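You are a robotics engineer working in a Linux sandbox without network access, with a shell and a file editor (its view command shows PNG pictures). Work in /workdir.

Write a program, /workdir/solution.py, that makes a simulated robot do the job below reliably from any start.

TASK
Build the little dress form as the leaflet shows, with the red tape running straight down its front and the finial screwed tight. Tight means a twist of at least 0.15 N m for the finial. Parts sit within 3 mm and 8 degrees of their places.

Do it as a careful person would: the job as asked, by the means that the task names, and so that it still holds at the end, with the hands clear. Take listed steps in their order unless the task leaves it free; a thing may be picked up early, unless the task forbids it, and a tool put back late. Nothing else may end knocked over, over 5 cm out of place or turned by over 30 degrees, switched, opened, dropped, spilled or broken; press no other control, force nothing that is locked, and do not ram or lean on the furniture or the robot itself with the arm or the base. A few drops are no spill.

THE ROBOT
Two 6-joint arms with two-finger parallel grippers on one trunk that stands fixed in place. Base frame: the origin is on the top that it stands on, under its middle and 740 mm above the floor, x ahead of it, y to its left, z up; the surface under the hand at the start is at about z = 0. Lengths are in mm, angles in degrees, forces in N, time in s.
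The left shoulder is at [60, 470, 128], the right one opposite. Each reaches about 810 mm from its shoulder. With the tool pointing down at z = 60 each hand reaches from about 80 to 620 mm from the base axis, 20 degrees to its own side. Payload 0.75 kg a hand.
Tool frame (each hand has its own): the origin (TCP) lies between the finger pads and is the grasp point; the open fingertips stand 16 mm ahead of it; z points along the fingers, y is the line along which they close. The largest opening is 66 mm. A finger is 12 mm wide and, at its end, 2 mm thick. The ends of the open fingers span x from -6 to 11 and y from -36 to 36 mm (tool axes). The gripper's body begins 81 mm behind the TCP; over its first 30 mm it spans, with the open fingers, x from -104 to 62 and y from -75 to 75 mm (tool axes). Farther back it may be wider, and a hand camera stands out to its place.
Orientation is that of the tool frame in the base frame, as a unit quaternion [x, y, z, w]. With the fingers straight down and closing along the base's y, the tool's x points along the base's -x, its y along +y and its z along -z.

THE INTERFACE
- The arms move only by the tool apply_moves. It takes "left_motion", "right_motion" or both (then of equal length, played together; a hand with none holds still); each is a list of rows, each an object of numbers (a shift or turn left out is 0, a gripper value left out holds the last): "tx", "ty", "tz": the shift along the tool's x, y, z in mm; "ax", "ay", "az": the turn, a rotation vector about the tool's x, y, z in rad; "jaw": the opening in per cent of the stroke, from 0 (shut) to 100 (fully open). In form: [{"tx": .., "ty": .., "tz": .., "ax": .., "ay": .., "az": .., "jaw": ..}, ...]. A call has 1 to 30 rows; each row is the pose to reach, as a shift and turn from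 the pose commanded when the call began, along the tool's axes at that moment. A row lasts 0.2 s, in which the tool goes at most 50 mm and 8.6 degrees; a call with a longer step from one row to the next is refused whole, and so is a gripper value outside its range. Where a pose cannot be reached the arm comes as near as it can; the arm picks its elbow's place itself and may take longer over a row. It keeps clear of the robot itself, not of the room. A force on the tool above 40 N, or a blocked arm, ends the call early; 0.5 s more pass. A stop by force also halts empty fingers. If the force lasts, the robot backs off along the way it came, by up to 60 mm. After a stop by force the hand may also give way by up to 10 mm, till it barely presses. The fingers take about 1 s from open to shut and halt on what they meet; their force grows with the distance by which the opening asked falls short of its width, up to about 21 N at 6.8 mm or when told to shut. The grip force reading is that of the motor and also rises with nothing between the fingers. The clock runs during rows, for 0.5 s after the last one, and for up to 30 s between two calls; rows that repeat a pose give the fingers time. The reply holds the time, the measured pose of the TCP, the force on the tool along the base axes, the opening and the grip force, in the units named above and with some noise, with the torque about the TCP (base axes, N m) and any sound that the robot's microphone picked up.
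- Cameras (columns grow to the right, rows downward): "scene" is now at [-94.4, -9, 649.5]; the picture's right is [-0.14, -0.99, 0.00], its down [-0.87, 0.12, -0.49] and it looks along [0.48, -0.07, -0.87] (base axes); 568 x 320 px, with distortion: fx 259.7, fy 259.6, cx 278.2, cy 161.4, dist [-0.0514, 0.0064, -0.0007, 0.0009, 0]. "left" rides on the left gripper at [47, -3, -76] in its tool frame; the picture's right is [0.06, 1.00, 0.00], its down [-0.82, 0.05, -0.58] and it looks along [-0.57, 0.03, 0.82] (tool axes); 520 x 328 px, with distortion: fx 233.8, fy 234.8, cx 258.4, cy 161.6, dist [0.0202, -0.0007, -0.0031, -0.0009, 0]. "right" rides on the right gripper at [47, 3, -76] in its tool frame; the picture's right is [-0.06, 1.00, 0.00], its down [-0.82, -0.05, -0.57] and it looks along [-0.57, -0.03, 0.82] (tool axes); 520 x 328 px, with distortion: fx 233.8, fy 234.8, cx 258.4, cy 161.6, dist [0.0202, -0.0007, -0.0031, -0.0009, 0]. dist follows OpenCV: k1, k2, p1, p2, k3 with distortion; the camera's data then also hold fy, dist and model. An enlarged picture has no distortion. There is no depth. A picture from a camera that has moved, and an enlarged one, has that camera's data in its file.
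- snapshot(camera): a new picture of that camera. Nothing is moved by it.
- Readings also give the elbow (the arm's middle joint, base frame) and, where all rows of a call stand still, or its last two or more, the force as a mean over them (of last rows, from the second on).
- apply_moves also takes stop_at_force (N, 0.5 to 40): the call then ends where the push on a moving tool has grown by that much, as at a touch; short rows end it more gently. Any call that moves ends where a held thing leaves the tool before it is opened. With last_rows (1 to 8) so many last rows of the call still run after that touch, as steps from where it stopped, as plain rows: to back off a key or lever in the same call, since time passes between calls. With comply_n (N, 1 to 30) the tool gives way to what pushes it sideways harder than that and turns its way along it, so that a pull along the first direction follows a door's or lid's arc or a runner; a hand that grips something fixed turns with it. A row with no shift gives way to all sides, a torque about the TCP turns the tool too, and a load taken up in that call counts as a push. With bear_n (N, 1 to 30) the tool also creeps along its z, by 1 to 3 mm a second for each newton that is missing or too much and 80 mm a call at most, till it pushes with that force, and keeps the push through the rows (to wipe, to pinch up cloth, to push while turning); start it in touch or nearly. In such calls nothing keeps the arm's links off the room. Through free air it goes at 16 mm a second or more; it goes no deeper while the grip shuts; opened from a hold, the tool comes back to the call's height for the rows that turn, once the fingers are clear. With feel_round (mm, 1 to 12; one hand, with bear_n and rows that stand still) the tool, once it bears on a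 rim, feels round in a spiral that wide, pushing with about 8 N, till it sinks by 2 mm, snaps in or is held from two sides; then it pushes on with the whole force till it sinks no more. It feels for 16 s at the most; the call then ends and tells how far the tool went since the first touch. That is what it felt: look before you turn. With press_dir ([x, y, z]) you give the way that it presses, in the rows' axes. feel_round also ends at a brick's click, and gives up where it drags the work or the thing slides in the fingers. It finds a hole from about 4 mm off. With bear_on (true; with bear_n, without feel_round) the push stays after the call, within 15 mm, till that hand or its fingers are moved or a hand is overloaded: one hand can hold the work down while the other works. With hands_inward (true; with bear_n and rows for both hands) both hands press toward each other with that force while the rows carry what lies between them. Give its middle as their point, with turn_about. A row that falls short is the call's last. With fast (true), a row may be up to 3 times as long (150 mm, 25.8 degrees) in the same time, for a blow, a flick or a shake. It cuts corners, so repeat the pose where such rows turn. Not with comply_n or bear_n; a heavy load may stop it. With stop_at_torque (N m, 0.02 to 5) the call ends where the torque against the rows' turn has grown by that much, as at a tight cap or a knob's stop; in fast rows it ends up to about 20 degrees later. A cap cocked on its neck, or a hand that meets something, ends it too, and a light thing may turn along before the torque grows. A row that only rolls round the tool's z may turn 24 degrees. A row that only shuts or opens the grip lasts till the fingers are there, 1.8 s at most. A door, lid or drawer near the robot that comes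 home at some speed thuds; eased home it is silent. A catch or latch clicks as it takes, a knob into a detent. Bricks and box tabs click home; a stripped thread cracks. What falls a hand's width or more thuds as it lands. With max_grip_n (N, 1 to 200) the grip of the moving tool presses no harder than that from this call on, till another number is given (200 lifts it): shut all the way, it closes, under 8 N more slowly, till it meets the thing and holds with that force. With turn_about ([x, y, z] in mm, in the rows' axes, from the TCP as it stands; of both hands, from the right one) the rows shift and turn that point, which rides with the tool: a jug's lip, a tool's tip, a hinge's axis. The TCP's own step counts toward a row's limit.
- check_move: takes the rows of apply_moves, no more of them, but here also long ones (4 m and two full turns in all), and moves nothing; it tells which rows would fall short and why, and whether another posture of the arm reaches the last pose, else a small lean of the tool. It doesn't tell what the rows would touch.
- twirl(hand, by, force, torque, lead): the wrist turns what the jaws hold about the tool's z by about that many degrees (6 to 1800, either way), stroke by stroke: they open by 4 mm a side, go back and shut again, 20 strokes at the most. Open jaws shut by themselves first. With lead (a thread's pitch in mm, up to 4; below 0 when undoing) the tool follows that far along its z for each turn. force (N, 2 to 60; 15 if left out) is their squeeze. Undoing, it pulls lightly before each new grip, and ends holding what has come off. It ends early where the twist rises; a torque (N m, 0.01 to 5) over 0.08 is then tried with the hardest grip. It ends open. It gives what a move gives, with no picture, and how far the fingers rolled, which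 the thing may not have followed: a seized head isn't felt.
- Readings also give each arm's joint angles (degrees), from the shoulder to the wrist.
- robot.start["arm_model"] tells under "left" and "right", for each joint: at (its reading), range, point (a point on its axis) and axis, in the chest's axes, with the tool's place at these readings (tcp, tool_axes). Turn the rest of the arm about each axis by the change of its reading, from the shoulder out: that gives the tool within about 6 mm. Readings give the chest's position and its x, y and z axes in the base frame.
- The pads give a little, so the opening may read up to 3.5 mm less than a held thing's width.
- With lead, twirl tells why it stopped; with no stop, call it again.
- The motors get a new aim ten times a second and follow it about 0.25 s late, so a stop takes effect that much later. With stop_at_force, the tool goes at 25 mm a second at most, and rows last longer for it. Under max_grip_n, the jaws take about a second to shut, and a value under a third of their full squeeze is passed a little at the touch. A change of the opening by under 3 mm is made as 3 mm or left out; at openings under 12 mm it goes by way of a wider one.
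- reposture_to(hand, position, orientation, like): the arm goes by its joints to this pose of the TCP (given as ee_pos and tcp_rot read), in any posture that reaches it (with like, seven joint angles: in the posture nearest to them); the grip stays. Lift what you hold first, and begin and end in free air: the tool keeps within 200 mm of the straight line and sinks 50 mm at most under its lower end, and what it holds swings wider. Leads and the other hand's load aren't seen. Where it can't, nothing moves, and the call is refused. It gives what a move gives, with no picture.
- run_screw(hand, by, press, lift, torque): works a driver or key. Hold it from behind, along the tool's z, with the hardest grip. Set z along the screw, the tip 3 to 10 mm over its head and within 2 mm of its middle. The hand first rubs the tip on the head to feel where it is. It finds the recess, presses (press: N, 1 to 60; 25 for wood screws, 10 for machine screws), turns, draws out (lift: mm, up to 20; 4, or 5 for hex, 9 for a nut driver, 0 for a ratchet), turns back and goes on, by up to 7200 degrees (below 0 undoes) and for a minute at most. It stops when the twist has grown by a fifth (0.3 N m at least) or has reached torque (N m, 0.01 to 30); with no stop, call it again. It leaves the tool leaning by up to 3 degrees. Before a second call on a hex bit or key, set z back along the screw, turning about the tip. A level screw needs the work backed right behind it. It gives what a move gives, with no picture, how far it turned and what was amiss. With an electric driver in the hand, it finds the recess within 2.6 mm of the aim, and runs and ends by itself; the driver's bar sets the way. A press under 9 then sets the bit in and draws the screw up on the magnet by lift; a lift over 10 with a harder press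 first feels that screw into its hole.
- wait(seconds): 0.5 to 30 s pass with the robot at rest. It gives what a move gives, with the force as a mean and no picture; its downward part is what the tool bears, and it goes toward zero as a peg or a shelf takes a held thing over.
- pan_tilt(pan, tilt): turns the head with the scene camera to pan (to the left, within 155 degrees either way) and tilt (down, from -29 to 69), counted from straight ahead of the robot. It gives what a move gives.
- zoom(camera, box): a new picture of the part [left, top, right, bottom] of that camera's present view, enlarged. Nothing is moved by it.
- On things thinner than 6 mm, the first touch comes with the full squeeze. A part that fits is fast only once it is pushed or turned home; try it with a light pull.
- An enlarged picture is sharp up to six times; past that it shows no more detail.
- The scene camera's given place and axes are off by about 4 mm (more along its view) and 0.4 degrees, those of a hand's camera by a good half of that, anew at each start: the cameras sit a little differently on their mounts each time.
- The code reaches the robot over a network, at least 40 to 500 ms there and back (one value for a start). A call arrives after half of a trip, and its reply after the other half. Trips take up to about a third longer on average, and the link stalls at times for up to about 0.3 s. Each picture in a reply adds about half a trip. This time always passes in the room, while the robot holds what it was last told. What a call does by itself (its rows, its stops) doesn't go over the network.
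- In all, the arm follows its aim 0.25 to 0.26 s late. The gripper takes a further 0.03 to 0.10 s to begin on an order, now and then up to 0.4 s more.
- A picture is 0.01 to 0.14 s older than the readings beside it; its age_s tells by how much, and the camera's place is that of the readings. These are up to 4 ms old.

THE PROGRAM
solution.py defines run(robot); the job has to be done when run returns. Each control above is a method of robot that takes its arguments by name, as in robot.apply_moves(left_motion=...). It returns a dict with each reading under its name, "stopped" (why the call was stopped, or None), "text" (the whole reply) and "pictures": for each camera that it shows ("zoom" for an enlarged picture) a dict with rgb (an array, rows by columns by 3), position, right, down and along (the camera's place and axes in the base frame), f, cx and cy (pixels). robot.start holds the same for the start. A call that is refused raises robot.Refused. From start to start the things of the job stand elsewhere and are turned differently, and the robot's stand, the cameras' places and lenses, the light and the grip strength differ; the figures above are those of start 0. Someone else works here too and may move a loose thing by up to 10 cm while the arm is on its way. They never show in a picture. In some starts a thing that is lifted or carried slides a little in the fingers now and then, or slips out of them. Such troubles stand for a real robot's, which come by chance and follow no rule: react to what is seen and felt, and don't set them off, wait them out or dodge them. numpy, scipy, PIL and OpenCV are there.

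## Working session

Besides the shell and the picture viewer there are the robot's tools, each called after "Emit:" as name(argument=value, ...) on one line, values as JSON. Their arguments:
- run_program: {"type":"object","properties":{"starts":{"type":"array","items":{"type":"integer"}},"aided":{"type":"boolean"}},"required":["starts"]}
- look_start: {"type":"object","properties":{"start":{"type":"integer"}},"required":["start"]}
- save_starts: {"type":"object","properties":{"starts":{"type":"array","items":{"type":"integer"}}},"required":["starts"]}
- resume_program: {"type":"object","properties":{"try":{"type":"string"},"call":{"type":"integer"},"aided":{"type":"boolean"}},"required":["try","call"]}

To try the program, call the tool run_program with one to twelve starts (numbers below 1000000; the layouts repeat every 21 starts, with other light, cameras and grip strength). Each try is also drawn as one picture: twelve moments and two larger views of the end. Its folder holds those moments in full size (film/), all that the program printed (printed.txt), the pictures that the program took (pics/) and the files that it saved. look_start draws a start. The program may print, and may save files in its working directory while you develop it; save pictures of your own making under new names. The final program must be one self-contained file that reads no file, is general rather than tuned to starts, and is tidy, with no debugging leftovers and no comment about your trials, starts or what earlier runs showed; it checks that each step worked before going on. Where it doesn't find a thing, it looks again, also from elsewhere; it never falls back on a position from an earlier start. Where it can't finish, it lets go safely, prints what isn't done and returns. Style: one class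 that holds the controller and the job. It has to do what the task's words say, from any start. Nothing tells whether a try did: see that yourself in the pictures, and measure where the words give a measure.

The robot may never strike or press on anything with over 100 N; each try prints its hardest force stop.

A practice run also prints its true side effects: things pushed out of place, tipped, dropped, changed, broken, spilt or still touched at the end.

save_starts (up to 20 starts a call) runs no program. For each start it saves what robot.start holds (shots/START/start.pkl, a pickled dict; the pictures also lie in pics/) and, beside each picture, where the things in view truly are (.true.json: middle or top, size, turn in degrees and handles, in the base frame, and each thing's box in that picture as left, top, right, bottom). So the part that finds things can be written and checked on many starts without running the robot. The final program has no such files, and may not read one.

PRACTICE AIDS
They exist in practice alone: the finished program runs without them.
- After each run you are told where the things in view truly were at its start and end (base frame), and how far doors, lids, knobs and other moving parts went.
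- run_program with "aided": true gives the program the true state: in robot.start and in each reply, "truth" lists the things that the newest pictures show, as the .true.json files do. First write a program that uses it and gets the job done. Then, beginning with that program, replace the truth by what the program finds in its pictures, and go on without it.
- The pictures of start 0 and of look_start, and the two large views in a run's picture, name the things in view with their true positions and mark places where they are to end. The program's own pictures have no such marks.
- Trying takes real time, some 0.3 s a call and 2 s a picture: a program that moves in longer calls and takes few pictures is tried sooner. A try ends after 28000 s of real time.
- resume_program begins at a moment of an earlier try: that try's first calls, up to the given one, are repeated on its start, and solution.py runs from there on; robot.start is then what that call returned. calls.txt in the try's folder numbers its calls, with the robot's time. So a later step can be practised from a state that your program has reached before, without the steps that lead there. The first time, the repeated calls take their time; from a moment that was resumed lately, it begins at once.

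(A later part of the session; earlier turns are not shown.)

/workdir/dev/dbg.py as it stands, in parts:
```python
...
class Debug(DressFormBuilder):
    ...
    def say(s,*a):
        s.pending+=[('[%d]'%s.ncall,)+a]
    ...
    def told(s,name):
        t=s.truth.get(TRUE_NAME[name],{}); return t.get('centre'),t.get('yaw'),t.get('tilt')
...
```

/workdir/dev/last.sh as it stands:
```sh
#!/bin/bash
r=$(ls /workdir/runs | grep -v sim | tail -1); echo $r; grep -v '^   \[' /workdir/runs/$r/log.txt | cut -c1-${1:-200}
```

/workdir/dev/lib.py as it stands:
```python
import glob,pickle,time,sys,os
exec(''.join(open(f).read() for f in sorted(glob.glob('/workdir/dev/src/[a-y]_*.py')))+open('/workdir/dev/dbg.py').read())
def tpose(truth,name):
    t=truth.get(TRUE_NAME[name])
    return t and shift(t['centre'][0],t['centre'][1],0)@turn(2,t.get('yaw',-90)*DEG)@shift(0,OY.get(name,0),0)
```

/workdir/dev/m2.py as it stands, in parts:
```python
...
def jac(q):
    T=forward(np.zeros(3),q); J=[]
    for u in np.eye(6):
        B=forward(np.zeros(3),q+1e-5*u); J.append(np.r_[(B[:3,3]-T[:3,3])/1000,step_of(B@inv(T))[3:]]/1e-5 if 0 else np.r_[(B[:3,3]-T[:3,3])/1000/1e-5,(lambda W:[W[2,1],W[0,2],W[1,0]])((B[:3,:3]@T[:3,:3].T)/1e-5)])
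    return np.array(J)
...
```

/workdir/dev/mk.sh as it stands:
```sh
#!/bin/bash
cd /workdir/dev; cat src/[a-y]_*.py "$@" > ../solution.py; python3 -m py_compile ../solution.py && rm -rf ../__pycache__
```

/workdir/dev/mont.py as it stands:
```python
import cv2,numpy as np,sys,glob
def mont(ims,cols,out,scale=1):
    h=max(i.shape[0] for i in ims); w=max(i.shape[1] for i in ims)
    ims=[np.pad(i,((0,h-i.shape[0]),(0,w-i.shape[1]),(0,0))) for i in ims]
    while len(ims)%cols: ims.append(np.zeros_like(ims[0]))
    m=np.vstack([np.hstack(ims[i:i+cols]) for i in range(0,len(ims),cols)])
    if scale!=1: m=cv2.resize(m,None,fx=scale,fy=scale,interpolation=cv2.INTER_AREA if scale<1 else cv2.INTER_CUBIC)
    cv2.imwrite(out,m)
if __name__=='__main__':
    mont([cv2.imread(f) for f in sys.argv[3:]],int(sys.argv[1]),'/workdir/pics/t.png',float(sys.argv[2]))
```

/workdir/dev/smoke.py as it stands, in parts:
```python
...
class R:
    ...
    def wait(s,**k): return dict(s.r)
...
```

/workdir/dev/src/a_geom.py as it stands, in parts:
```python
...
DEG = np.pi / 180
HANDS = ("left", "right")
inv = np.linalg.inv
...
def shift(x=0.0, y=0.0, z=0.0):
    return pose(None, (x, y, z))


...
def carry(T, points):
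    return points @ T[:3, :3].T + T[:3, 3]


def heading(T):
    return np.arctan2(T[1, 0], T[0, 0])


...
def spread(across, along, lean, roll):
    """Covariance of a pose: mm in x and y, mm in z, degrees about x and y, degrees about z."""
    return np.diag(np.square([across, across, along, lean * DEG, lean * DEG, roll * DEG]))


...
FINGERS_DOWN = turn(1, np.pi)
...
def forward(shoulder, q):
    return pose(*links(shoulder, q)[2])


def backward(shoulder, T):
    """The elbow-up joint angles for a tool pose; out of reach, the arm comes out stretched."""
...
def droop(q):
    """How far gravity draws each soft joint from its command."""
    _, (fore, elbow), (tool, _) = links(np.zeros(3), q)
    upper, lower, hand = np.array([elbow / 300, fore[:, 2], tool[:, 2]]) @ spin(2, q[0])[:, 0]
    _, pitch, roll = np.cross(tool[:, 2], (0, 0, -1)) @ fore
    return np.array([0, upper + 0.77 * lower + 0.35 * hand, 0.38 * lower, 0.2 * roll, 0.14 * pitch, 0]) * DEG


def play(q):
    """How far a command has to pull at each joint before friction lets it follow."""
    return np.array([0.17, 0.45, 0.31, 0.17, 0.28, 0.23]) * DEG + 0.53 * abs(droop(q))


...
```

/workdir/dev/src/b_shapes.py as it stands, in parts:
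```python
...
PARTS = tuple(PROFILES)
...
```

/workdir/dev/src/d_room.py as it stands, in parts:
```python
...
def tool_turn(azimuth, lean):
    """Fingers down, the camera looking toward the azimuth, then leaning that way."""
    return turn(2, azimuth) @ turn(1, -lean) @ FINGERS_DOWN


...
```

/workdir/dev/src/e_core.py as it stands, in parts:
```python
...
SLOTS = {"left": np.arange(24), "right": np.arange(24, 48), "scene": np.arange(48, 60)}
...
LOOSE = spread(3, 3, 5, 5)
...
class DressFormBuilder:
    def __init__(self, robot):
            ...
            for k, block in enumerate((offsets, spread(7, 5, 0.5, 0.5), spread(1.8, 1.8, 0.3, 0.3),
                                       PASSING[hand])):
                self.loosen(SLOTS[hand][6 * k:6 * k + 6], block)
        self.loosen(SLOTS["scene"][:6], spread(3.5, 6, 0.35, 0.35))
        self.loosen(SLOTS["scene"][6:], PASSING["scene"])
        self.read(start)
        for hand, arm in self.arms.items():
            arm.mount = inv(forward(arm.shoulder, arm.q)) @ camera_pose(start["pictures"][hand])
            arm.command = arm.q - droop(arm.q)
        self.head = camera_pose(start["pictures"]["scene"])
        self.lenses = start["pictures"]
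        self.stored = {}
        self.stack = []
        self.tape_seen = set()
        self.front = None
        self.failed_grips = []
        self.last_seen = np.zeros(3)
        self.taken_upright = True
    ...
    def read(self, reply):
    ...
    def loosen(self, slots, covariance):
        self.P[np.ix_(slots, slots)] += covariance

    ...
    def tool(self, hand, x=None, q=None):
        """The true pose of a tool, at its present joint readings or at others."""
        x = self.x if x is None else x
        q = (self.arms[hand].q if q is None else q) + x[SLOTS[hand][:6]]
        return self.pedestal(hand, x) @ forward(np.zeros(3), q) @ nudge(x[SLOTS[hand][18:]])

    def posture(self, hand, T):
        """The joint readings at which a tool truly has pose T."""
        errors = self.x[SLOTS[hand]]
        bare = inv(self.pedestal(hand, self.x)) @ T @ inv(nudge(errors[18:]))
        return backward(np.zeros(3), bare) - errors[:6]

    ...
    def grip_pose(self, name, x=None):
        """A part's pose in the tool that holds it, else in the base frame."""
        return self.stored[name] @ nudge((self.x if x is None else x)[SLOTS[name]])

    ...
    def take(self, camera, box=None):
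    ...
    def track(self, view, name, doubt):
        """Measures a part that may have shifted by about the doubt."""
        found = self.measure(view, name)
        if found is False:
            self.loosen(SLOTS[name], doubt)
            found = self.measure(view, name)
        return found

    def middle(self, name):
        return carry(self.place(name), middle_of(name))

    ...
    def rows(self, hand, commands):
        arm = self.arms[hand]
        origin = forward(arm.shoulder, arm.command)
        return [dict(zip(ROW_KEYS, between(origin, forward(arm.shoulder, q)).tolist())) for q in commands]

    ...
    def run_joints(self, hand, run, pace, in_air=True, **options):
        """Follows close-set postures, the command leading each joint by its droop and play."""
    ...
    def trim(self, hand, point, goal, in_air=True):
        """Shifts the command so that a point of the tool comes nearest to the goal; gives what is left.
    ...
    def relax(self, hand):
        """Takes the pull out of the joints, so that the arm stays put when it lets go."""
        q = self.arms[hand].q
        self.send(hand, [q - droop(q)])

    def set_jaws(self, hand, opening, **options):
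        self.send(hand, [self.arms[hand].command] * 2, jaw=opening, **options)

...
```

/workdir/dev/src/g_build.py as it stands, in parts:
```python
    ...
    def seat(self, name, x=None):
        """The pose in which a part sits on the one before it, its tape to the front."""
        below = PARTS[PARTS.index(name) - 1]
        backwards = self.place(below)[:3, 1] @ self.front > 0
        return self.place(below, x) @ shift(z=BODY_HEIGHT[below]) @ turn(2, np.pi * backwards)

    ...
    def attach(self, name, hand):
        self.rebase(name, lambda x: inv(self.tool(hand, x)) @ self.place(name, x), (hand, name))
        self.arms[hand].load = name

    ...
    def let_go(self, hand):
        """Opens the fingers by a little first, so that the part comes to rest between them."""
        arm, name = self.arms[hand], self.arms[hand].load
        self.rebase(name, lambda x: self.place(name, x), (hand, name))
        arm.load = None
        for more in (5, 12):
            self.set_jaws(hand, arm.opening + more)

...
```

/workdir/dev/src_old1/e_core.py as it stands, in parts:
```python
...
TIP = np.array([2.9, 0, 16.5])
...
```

View /workdir/pics/t.png

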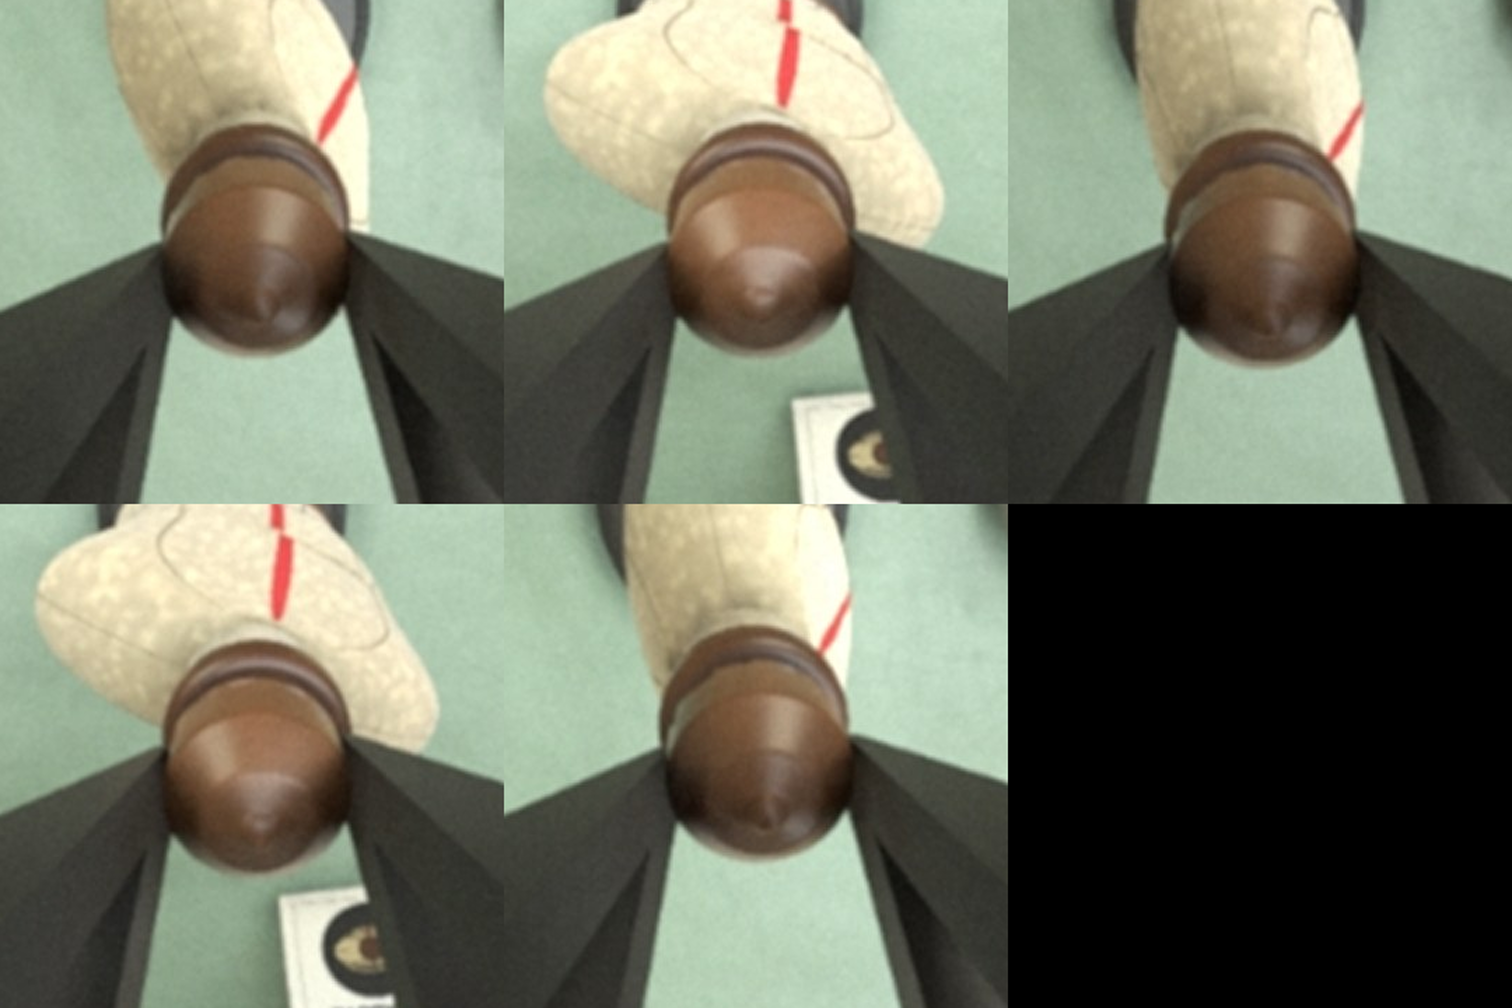

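```bash
cd /workdir/dev; cat > m11.py <<'E'
from m2 import *
r=sys.argv[1]; M=pickle.load(open(f'../runs/{r}/moves.pkl','rb'))
for m in M:
    if int(sys.argv[2])<=m.call<=int(sys.argv[3]):
        tau=-jac(m.q)@np.r_[m.force,m.moment]; z=lambda q:forward(np.zeros(3),q)[2,3]
        print(m.call,m.who[-1][:6],len(m.rows),'q',(m.q/DEG)[[0,1,2,4]],'pull',((m.rows[-1]+droop(m.q)-m.q)/play(m.q))[[0,1,2,4]].round(1),'tau',tau[[0,1,2,4]].round(1),'cz %.1f..%.1f..%.1f>%.1f z %.1f'%(z(m.c0),min(map(z,m.rows)),max(map(z,m.rows)),z(m.rows[-1]),z(m.q)))
E
python3 m11.py 039_start3 640 664;python3 m11.py 039_start3 706 710; python3 m11.py 040_start3 700 755
```

```text
640 run_jo 6 q [ 74.19  17.43  52.68 108.37] pull [-0.6  0.8 -0.5  0.1] tau [-0.  -0.9 -3.  -2.1] cz 174.2..171.0..176.1>176.1 z 170.7
641 run_jo 30 q [ 73.5   23.23  43.36 115.23] pull [ 0.5  0.9 -0.8  0.5] tau [-0.  -1.3 -2.9 -2.1] cz 176.0..176.3..177.4>177.3 z 171.7
642 run_jo 30 q [ 74.77  18.46  50.78 109.83] pull [-0.4 -0.7  0.1  0.2] tau [-0.1  0.7  2.9  2.3] cz 177.3..177.3..189.8>189.1 z 172.3
643 trim 2 q [ 74.75  18.56  50.65 109.77] pull [ 0.9 -0.8  1.  -1.2] tau [-0.2 -0.6  0.   0.5] cz 189.1..187.1..187.9>187.1 z 172.2
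644 set_ja 2 q [ 74.8   18.55  50.69 109.74] pull [ 0.6 -0.7  0.9 -1. ] tau [-0.1  0.6  2.5  2. ] cz 187.2..187.2..187.2>187.2 z 172.1
645 run_jo 30 q [ 73.25  23.46  42.93 115.52] pull [ 0.4 -1.2  1.5 -1.6] tau [-0.4  0.3  2.8  2.7] cz 187.2..177.2..189.8>189.8 z 172.0
646 run_jo 28 q [ 73.75  17.79  52.   108.53] pull [ 0.3 -0.9  0.4 -0. ] tau [0.3 0.6 2.8 2.2] cz 189.8..189.0..189.8>189.0 z 171.4
648 relax 1 q [ 73.75  17.79  52.   108.53] pull [-0.  0. -0.  0.] tau [-0.1  0.6 -0.4 -0.7] cz 189.0..182.5..182.5>182.5 z 171.4
649 set_ja 2 q [ 73.75  17.79  52.   108.53] pull [-0.  0. -0.  0.] tau [-0.  -0.6 -1.1 -0.6] cz 182.5..182.5..182.5>182.5 z 171.4
650 set_ja 2 q [ 73.82  17.87  51.87 108.73] pull [-0.5 -0.1  0.3 -0.7] tau [-0.2 -0.6 -1.1 -0.6] cz 182.5..182.5..182.5>182.5 z 171.4
651 run_jo 30 q [ 73.73  24.01  41.97 116.2 ] pull [ 1.4  0.4  1.2 -1.6] tau [-0.   0.3 -0.3 -0.6] cz 182.5..177.3..181.4>177.3 z 172.3
652 run_jo 28 q [ 74.68  18.49  50.78 109.61] pull [-0.5 -0.9  0.7 -0.1] tau [-0.3  1.3  3.1  2.1] cz 177.3..174.7..189.8>189.0 z 172.1
653 trim 2 q [ 74.66  18.29  50.87 109.64] pull [ 0.  -0.7 -0.4  1.1] tau [0.  0.2 1.8 1.7] cz 189.0..190.2..191.0>191.0 z 173.2
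654 set_ja 2 q [ 74.66  18.34  50.78 109.92] pull [ 0.  -0.9 -0.2  0. ] tau [-0.2 -0.2  0.2  0.5] cz 192.0..192.0..192.0>192.0 z 173.2
655 run_jo 30 q [ 73.53  23.05  43.44 115.04] pull [-0.7 -0.9  1.  -0.8] tau [0.  0.5 1.7 1.4] cz 192.0..174.5..189.8>189.8 z 172.7
656 run_jo 28 q [ 72.93  20.9   46.95 112.6 ] pull [  4.8  -3.4   9.8 -13.2] tau [ 0.3  1.4 -0.6 -1.3] cz 189.8..189.0..189.8>189.0 z 172.4
658 work 3 q [ 72.95  20.97  46.83 112.74] pull [-0.1  1.1  0.9 -0.5] tau [-0.2  0.6  0.  -0.3] cz 172.4..172.4..172.4>172.4 z 172.4
659 work 3 q [ 72.97  20.94  46.89 112.71] pull [-0.2  1.1  0.8 -0.4] tau [0.2 0.5 0.6 0.3] cz 172.4..172.4..172.4>172.4 z 172.4
660 work 3 q [ 72.97  20.8   47.11 112.5 ] pull [-0.2  1.2  0.4  0.3] tau [ 0.1  0.6  0.  -0.3] cz 172.4..172.4..172.4>172.4 z 172.4
662 work 3 q [ 72.99  20.89  46.96 112.65] pull [-0.3  1.1  0.7 -0.2] tau [-0.   0.1  0.3  0.2] cz 172.4..172.4..172.4>172.4 z 172.4
663 work 3 q [ 72.91  21.04  46.7  112.82] pull [ 0.1  1.   1.2 -0.8] tau [-0.2  1.5 -0.1 -1. ] cz 172.4..172.4..172.4>172.4 z 172.5
664 work 3 q [ 72.94  21.12  46.58 112.91] pull [-0.   0.9  1.5 -1.1] tau [ 0.   1.  -0.9 -1.6] cz 172.4..172.4..172.4>172.4 z 172.5
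707 work 2 q [ 72.87  20.85  46.74 112.85] pull [ 0.3  1.2  1.1 -0.9] tau [-0.1  1.1 -1.3 -1.9] cz 172.4..172.4..172.4>172.4 z 173.8
709 work 2 q [ 72.95  20.87  46.68 112.88] pull [-0.1  1.1  1.2 -1. ] tau [ 0.2  1.5 -0.1 -1. ] cz 172.4..172.4..172.4>172.4 z 173.9
711 relax 1 q [ 72.88  20.85  46.26 113.  ] pull [ 0.4  0.   0.8 -0.4] tau [-0.1 -1.7 -1.7 -0.5] cz 172.4..185.1..185.1>185.1 z 176.1
712 set_ja 2 q [ 72.87  20.9   46.13 113.09] pull [ 0.4 -0.   1.1 -0.8] tau [-0.1 -1.4 -0.6  0.3] cz 185.1..185.1..185.1>185.1 z 176.4
713 set_ja 2 q [ 72.81  20.86  46.2  113.05] pull [ 0.8  0.   1.  -0.6] tau [ 0.1 -0.4  0.9  1. ] cz 185.1..185.1..185.1>185.1 z 176.3
714 run_jo 16 q [ 73.83  22.42  42.71 115.17] pull [-0.2  1.3  1.5 -0.9] tau [-0.2 -1.4 -3.1 -2.3] cz 185.1..177.3..187.8>177.3 z 181.0
715 trim 2 q [ 73.62  22.48  44.38 114.04] pull [-0.3  0.6  1.3 -0.6] tau [-0.1  1.3  2.2  1.4] cz 180.0..175.7..177.4>175.7 z 172.6
716 trim 2 q [ 73.61  22.47  44.41 114.02] pull [ 0.5  0.9 -1.   1.8] tau [-0.3 -1.2 -0.9 -0. ] cz 176.0..177.3..178.2>178.2 z 172.5
717 set_ja 2 q [ 73.61  22.44  44.45 114.  ] pull [ 0.5  1.  -1.1  1.5] tau [0.1 0.4 1.1 0.8] cz 178.2..178.2..178.2>178.2 z 172.5
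719 run_jo 30 q [ 72.92  20.15  47.21 111.92] pull [ 0.4 -0.6  1.6 -1.2] tau [-0.1  0.7  3.   2.4] cz 178.2..181.4..189.8>189.5 z 176.9
720 run_jo 3 q [ 72.95  20.18  47.16 111.95] pull [ 0.2 -0.7  2.  -1.6] tau [0.3 0.4 2.9 2.6] cz 189.5..189.5..189.5>189.5 z 176.9
728 run_jo 11 q [ 72.79  19.86  47.62 111.61] pull [ 0.1  1.3 -0.2 -0.2] tau [ 0.1 -1.1 -1.8 -1.2] cz 189.5..177.4..189.5>177.4 z 177.1
729 relax 1 q [ 72.77  19.87  47.5  111.73] pull [ 0.1 -0.   0.3 -0.4] tau [ 0.2 -1.5 -1.   0. ] cz 177.4..188.3..188.3>188.3 z 177.6
730 set_ja 2 q [ 72.68  19.87  47.7  111.37] pull [ 0.6 -0.  -0.1  0.9] tau [-0.2 -0.8  0.4  0.9] cz 188.3..188.3..188.3>188.3 z 176.7
731 set_ja 2 q [ 72.63  19.76  47.84 111.34] pull [ 0.9  0.1 -0.4  1. ] tau [-0.4 -1.1 -1.4 -0.6] cz 188.3..188.3..188.3>188.3 z 176.8
732 run_jo 15 q [ 73.14  21.16  45.41 113.39] pull [ 0.5  1.6 -0.8  0.5] tau [ 0.3 -0.  -0.7 -0.8] cz 188.3..177.4..189.2>177.4 z 177.9
733 trim 2 q [ 72.63  21.09  46.91 111.91] pull [0.8 1.1 0.1 0.4] tau [0.2 1.5 1.7 0.7] cz 179.7..173.3..175.8>173.3 z 171.2
734 trim 2 q [ 72.86  21.19  46.9  112.03] pull [1.2 0.8 0.4 0.1] tau [0.1 1.  1.7 1. ] cz 172.6..173.5..174.1>174.1 z 170.4
735 set_ja 2 q [ 73.04  21.15  47.   111.96] pull [0.1 0.8 0.2 0.7] tau [0.1 1.  1.2 0.6] cz 174.1..174.1..174.1>174.1 z 170.3
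737 run_jo 30 q [ 73.55  18.68  49.85 109.46] pull [-0.6 -0.8  1.4 -0.9] tau [-0.2  0.3  2.8  2.4] cz 174.1..175.4..189.7>189.4 z 175.3
738 run_jo 3 q [ 73.54  18.56  50.03 109.24] pull [-0.3 -0.7  1.2 -0.4] tau [-0.1  0.5  3.   2.5] cz 189.4..189.4..189.4>189.4 z 175.3
746 run_jo 11 q [ 73.1   18.48  50.11 108.98] pull [-0.3  1.   0.3 -0.2] tau [-0.3 -1.  -2.7 -2. ] cz 189.4..177.5..193.0>177.5 z 175.6
747 relax 1 q [ 73.13  18.46  50.06 108.89] pull [-0.1  0.   0.1  0.3] tau [-0.2 -0.5 -0.1  0.2] cz 177.5..186.8..186.8>186.8 z 176.0
748 set_ja 2 q [ 73.14  18.45  50.07 108.89] pull [-0.2  0.   0.1  0.3] tau [ 0.1 -0.9 -0.   0.6] cz 186.8..186.8..186.8>186.8 z 176.0
749 set_ja 2 q [ 73.14  18.45  50.07 108.89] pull [-0.2  0.   0.1  0.3] tau [-0.2 -0.8  0.3  0.9] cz 186.8..186.8..186.8>186.8 z 176.0
750 run_jo 15 q [ 72.44  20.62  46.53 111.92] pull [-0.6  1.   0.9 -0.8] tau [-0.1 -1.2 -2.9 -2.1] cz 186.8..177.5..188.8>177.5 z 176.8
751 trim 2 q [ 72.44  20.46  47.02 111.6 ] pull [ 0.   0.6  1.9 -1.4] tau [0.4 1.5 1.8 0.7] cz 179.0..177.2..177.9>177.2 z 175.7
752 trim 2 q [ 72.49  20.62  47.32 111.38] pull [-0.   0.1  1.8 -1.7] tau [0.4 1.4 1.8 0.8] cz 180.4..179.2..179.7>179.2 z 173.0
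753 set_ja 2 q [ 72.54  20.49  47.64 111.  ] pull [ 0.1  0.5  0.8 -0. ] tau [0.4 4.2 4.5 1.7] cz 177.6..177.6..177.6>177.6 z 172.4
755 run_jo 17 q [ 73.14  17.36  52.39 107.1 ] pull [ 3.6 -0.9  1.  -0.6] tau [ 0.7 -1.  -1.7 -0.9] cz 177.6..183.7..189.6>189.3 z 172.9
```

```bash
cd /workdir/dev; cat > m12.py <<'E'
from m2 import *
def load(*rs): return sum([pickle.load(open(f'../runs/{r}/moves.pkl','rb')) for r in rs],[])
F=lambda q:forward(np.zeros(3),q)
sets=[load('039_start3','040_start3')]+[load(os.path.basename(os.path.dirname(f))) for f in sorted(glob.glob('../runs/02[5-9]*/moves.pkl'))]
for M in sets:
  for h in HANDS:
    A=[m for m in M if m.hand==h]
    for i in range(1,len(A)):
        if np.allclose(A[i].c0,A[i-1].q) and not np.allclose(A[i-1].rows[-1],A[i-1].q):
            q0=A[i-1].q; print('stop at',A[i-1].call,h,(q0/DEG).round(),'centred',(F(q0-droop(q0))-F(q0))[:3,3].round(1),'droop',(-droop(q0)/DEG).round(2))
            D=np.eye(4); n=0
            for m in A[i:]:
                if m is not A[i] and np.allclose(m.c0,m.q0): break
                D=D@inv(F(m.c0))@F(m.rows[-1]); mv=m.q-m.q0
                mono=np.sign(m.rows[-1]-m.rows[len(m.rows)*2//3-1])==np.sign(mv)
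                if (abs(mv[[1,2]])>0.3*DEG).all() and mono[[1,2]].all():
                    ok=(abs(mv)>0.3*DEG)&mono
                    c=backward(np.zeros(3),F(q0)@D); t=m.q-droop(m.q)+np.sign(mv)*play(m.q); t=np.where(ok,t,c)
                    print('    ',m.call,(F(t)-F(c))[:3,3].round(1),((t-c)/DEG).round(2)); n+=1
                    if n>3: break
E
python3 m12.py
```

```text
stop at 656 right [ 73.  21.  47.   1. 113.  60.] centred [-1.  -3.2 11.3] droop [-0.   -1.25 -0.35  0.    0.   -0.  ]
     714 [-1.2 -1.2  8.7] [ 0.2  -0.38 -1.23 -0.22  0.52 -0.25]
     719 [ 1.2 -1.9  7.5] [-0.22 -0.58 -0.63  0.    0.11 -0.77]
     732 [-1.6 -2.4  8.6] [ 0.11 -0.83 -0.45  0.    0.21 -0.18]
     737 [-1.7 -1.6  7.5] [ 0.15 -0.76 -0.35  0.02  0.02 -0.65]
stop at 755 right [ 73.  17.  52.   1. 107.  57.] centred [-0.9 -3.1 11.2] droop [-0.   -1.23 -0.36  0.   -0.01 -0.  ]
     767 [-0.4 -1.4  8.7] [-0.19 -0.45 -1.03  0.42  0.47 -0.35]
     772 [-2.2 -3.9  8.8] [ 0.04 -1.28  0.13  0.21  0.   -0.52]
     781 [-1.  -1.6  8.8] [ 0.05 -0.85 -0.43  0.03  0.   -0.37]
     785 [-1.1 -2.   8.9] [-0.14 -0.87 -0.42  0.42  0.1  -0.39]
```

```bash
cd /workdir/dev; python3 - <<'E'
p='src/e_core.py'; s=open(p).read()
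s=s.replace("            arm.command = arm.q\n            self.say","            arm.command = arm.q - 0.8 * droop(arm.q)\n            self.say")
open(p,'w').write(s)
E
cat > e15.py <<'E'
def tell(s):
    s.take('scene'); s.say(' '.join('%s%s'%(n[:3],s.told(n)[1]) for n in PARTS[:7]),s.told('shoulder')[0],s.told('finial')[0],'REL',s.told('finial')[1]-s.told('shoulder')[1])
def work(s):
    h='right'; a=s.arms[h]; name='finial'; axis=shift(*s.seat(name)[:3,3]); a.command=a.command-0.78*droop(a.q)
    tw=lambda:float(-np.dot(s.reply[h+'_moment'],s.tool(h)[:3,2]))
    PAD=TIP-[0,0,4]
    at=lambda az,z,lean:axis@shift(z=z+4)@tool_turn(az*DEG,lean*DEG)@shift(*-PAD)
    def orbit(A,B,air,pace=35,**o):
        return s.run_joints(h,np.array([s.posture(h,at(*p)) for p in np.linspace(A,B,31)[1:]]),pace,air,**o)
    az=heading(s.tool(h)@FINGERS_DOWN)/DEG; now=np.array([az,9,0.]); s.say(az)
    for z,lean in ((9,0),(3,0),(5,25),(9,0),(3,0)):
        s.relax(h); s.let_go(h); to=np.array([100.,z,lean]); orbit(now,to+[0,4,0],True); now=to
        s.loosen(SLOTS[name],spread(1,3,1,1)); s.track(s.take(h),name,LOOSE); axis[:2,3]=s.middle(name)[:2]
        for r in (2.5,1.2,0): s.trim(h,PAD,axis[:3,3]+[0,0,z+4+r])
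        s.set_jaws(h,0); s.attach(name,h); s.say('---',z,lean,a.opening,s.reply[h+'_grasp_force'])
        for k in range(18):
            to=now-[10 if k==0 else 2.2,0,0]; orbit(now,to,False,12); now=to; L=[tw()]
            s.read(s.robot.wait(seconds=0.5)); L.append(tw())
            s.loosen(SLOTS[name],spread(1,1,1,1)); s.track(s.take(h),name,LOOSE); off=carry(s.grip_pose(name),np.array([0,0,13.]))-PAD
            s.say(round(heading(s.tool(h)@FINGERS_DOWN)/DEG,1),np.array(L),a.opening,off.round(1),(carry(s.tool(h),PAD)-axis[:3,3]-[0,0,z+4]).round(1),s.told('shoulder')[1],s.told('finial')[:2])
            if abs(off[0])>3.5: break
        tell(s); to=now+[20,0,0]; orbit(now,to,False,15); now=to
E
./mk.sh dbg.py st.py e15.py
```

```text
(no output)
```

Emit:
resume_program(try="039_start3", call=710, aided=true)

```text
start 3: the program ran to its end; ended at 1205 s after 84 calls; force stops 0; side effects: none; picture: runs/041_start3/film.png
truly, at the start (base frame, mm): turned column middle [247.0, 211.0, 32.0], turned -164.0 degrees; hem plate middle [3.0, -173.0, 14.0], turned 78.0 degrees; hip section middle [345.0, -90.0, 30.0], turned 148.0 degrees; waist section middle [138.0, -238.0, 26.0], turned 137.0 degrees; bust section middle [124.0, 134.0, 25.0], turned -21.0 degrees; shoulder section middle [351.0, -385.0, 33.0], turned 94.0 degrees; neck piece middle [73.0, -327.0, 9.0], turned -179.0 degrees; neck cap middle [341.0, 68.0, 5.0], turned 111.0 degrees; finial middle [61.0, 289.0, 15.0], turned -166.0 degrees; leaflet middle [498.0, 201.0, 133.0], turned -85.0 degrees; iron foot middle [180.0, -50.0, 17.0], turned -90.0 degrees
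truly, at the end (base frame, mm): turned column middle [245.0, -10.0, 32.0], turned -9.0 degrees; hem plate middle [253.0, 31.0, 34.0], turned 166.0 degrees; hip section middle [250.0, 75.0, 30.0], turned 0.0 degrees; waist section middle [249.0, 131.0, 23.0], turned -9.0 degrees; bust section middle [275.0, 176.0, 31.0], turned -15.0 degrees; shoulder section middle [299.0, 289.0, 22.0], turned 72.0 degrees; neck piece middle [293.0, 291.0, 19.0], turned -90.0 degrees; neck cap middle [281.0, 296.0, 17.0], turned -105.0 degrees; finial middle [264.0, 303.0, 13.0], turned 59.0 degrees; iron foot middle [180.0, -50.0, 17.0], turned -90.0 degrees; leaflet middle [498.0, 201.0, 133.0], turned -85.0 degrees
 {reply['stopped'] or 'it fell short'}")
<run_path>.Setback: the right arm did not get through: stopped in row 6 (right hand): the held thing left the tool; the commanded pose is now the measured one
```

```bash
cd /workdir/dev; ./last.sh 200
```

```text
041_start3
[710] 4.600047748244515
[715] TRACK finial right True [-4.8 -3.6  2.3 -3.1 -1.5  0. ] v0
[719] --- 9 0 25.2 21.9
[722] 90.3 [0.04 0.04] 25.2 [ 2.4  0.5 -8.2] [0.5 2.6 1.5] -94.0 ([182.0, -47.0, 288.0], -36.0)
[725] 87.6 [0.1  0.04] 25.2 [ 2.6  0.3 -9. ] [ 0.6 -1.9  1.7] -97.0 ([182.0, -52.0, 288.0], -38.0)
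[728] 86.0 [0.08 0.01] 25.2 [ 3.   0.5 -9.4] [0.1 2.4 1.5] -98.0 ([181.0, -48.0, 288.0], -40.0)
[731] 83.8 [0.06 0.07] 25.2 [ 2.9  0.4 -9.6] [-0.2 -1.8  1.7] -100.0 ([181.0, -52.0, 288.0], -42.0)
[734] 81.6 [0.06 0.09] 25.2 [  2.9   0.7 -10.3] [-0.5  0.5  0.6] -101.0 ([181.0, -49.0, 288.0], -43.0)
[737] 79.6 [0.04 0.01] 25.2 [  3.    0.5 -11.1] [ 0.   1.6 -0.6] -102.0 ([182.0, -48.0, 288.0], -43.0)
[740] 77.5 [0.07 0.03] 25.2 [  3.2   0.5 -11.5] [-1.   1.6 -0.3] -103.0 ([181.0, -48.0, 288.0], -45.0)
[743] 75.0 [0.11 0.06] 25.2 [  3.3   0.6 -11.6] [-0.   0.7 -0.2] -106.0 ([182.0, -49.0, 288.0], -48.0)
[746] 73.0 [0.13 0.11] 25.2 [  3.4   0.7 -11.7] [ 0.1  0.4 -0.3] -108.0 ([183.0, -50.0, 288.0], -50.0)
[749] 70.9 [0.15 0.09] 25.2 [  3.4   0.7 -11.7] [ 0.6  1.2 -0.4] -109.0 ([183.0, -49.0, 288.0], -51.0)
[752] 69.0 [0.18 0.12] 25.2 [  3.4   0.8 -11.8] [-1.   1.2 -0.2] -110.0 ([182.0, -49.0, 288.0], -52.0)
[755] 66.8 [0.12 0.16] 25.2 [  3.2   0.7 -11.9] [-1.2 -0.7 -0.5] -111.0 ([182.0, -51.0, 288.0], -54.0)
[758] 64.7 [0.22 0.22] 25.2 [  3.6   0.7 -12. ] [-0.2  2.9 -0.7] -112.0 ([183.0, -47.0, 288.0], -54.0)
[759] foo-90.0 col-93.0 hem83.0 hip-101.0 wai-104.0 bus-108.0 sho-112.0 [182.0, -48.0, 249.0] [183.0, -47.0, 288.0] REL 58.0
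[765] TRACK finial right False [0. 0. 0. 0. 0. 0.] v15
[769] --- 3 0 24.2 22.0
[772] 89.9 [0.04 0.02] 24.2 [  2.5   0.7 -19. ] [ 1.8  2.4 -0.1] -103.0 ([182.0, -49.0, 290.0], -46.0)
[775] 88.2 [0.02 0.01] 24.2 [  2.4   0.8 -19. ] [-0.7 -0.5 -1.5] -105.0 ([179.0, -52.0, 289.0], -47.0)
[778] 86.1 [0.04 0.07] 24.2 [  2.5   0.9 -19.1] [-0.4  0.9 -1.4] -107.0 ([180.0, -51.0, 289.0], -49.0)
[781] 84.0 [0.07 0.09] 23.9 [  1.9   0.8 -19.2] [-1.2 -1.1 -1.2] -107.0 ([179.0, -52.0, 289.0], -49.0)
[784] 81.5 [0.13 0.11] 23.9 [  1.9   0.9 -19.3] [-0.2  1.4 -0.3] -108.0 ([181.0, -49.0, 290.0], -51.0)
[787] 79.5 [0.03 0.06] 23.4 [  1.2   1.  -19.7] [0.5 0.2 0. ] -107.0 ([182.0, -49.0, 290.0], -50.0)
[790] 77.3 [0.1 0.1] 23.4 [  1.2   1.1 -19.6] [-0.2  0.4 -0.5] -109.0 ([182.0, -49.0, 289.0], -52.0)
[793] 75.1 [0.08 0.13] 22.9 [  0.8   1.  -19.8] [-0.6  1.6 -0.6] -108.0 ([182.0, -47.0, 289.0], -51.0)
[793] SOUND {'heard': 'thud'}
[794] STOP stopped in row 6 (right hand): the held thing left the tool; the commanded pose is now the measured one
[794] Traceback (most recent call last):
  File "solution.py", line 1790, in run
    try: work(s)
         ~~~~^^^
  File "solution.py", line 1811, in work
    to=now-[10 if k==0 else 2.2,0,0]; orbit(now,to,False,12); now=to; L=[tw()]
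                                      ~~~~~^^^^^^^^^^^^^^^^^
  File "solution.py", line 1803, in orbit
    return s.run_joints(h,np.array([s.posture(h,at(*p)) for p in np.linspace(A,B,31)[1:]]),pace,air,**o)
           ~~~~~~~~~~~~^^^^^^^^^^^^^^^^^^^^^^^^^^^^^^^^^^^^^^^^^^^^^^^^^^^^^^^^^^^^^^^^^^^^^^^^^^^^^^^^^
  File "solution.py", line 1737, in run_joints
    s.goal=np.array(run[-1]); return super().run_joints(hand,run,*a,**k)
                                     ~~~~~~~~~~~~~~~~~~^^^^^^^^^^^^^^^^^
  File "solution.py", line 1110, in run_joints
    if self.send(hand, rows[first:first + 30], **options):
       ~~~~~~~~~^^^^^^^^^^^^^^^^^^^^^^^^^^^^^^^^^^^^^^^^^
  File "solution.py", line 1734, in send
    try: return super().send(hand,commands,jaw,**o)
                ~~~~~~~~~~~~^^^^^^^^^^^^^^^^^^^^^^^
  File "solution.py", line 1084, in send
    raise Setback(f"the {hand} arm did not get through: {reply['stopped'] or 'it fell short'}")
<run_path>.Setback: the right arm did not get through: stopped in row 6 (right hand): the held thing left the tool; the commanded pose is now the measured one

[794] time 220.0595715045929
```

```bash
cd /workdir/dev; grep ' v ' ../runs/041_start3/log.txt | head -18; python3 - <<'E'
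import cv2
from mont import mont
mont([cv2.imread(f'../runs/041_start3/v{n:03d}.jpg')[80:380,370:670] for n in (0,1,13,15,16,23)],3,'/workdir/pics/t.png',1.5)
E
```

```text
   [715] v 0 right finial finial:0.51/51/inf finial:0.59/58/4
   [722] v 1 right finial finial:0.71/37/5
   [725] v 2 right finial finial:0.81/48/1
   [728] v 3 right finial finial:0.80/46/0
   [731] v 4 right finial finial:0.81/47/0
   [734] v 5 right finial finial:0.81/49/1
   [737] v 6 right finial finial:0.81/49/1
   [740] v 7 right finial finial:0.80/46/0
   [743] v 8 right finial finial:0.77/45/0
   [746] v 9 right finial finial:0.81/47/0
   [749] v 10 right finial finial:0.80/46/0
   [752] v 11 right finial finial:0.75/43/0
   [755] v 12 right finial finial:0.83/46/0
   [758] v 13 right finial finial:0.75/45/1
   [759] v 14 scene finial 
   [765] v 15 right finial finial:0.52/52/inf finial:0.55/50/inf
   [772] v 16 right finial finial:0.87/42/2
   [775] v 17 right finial finial:0.82/43/0
```

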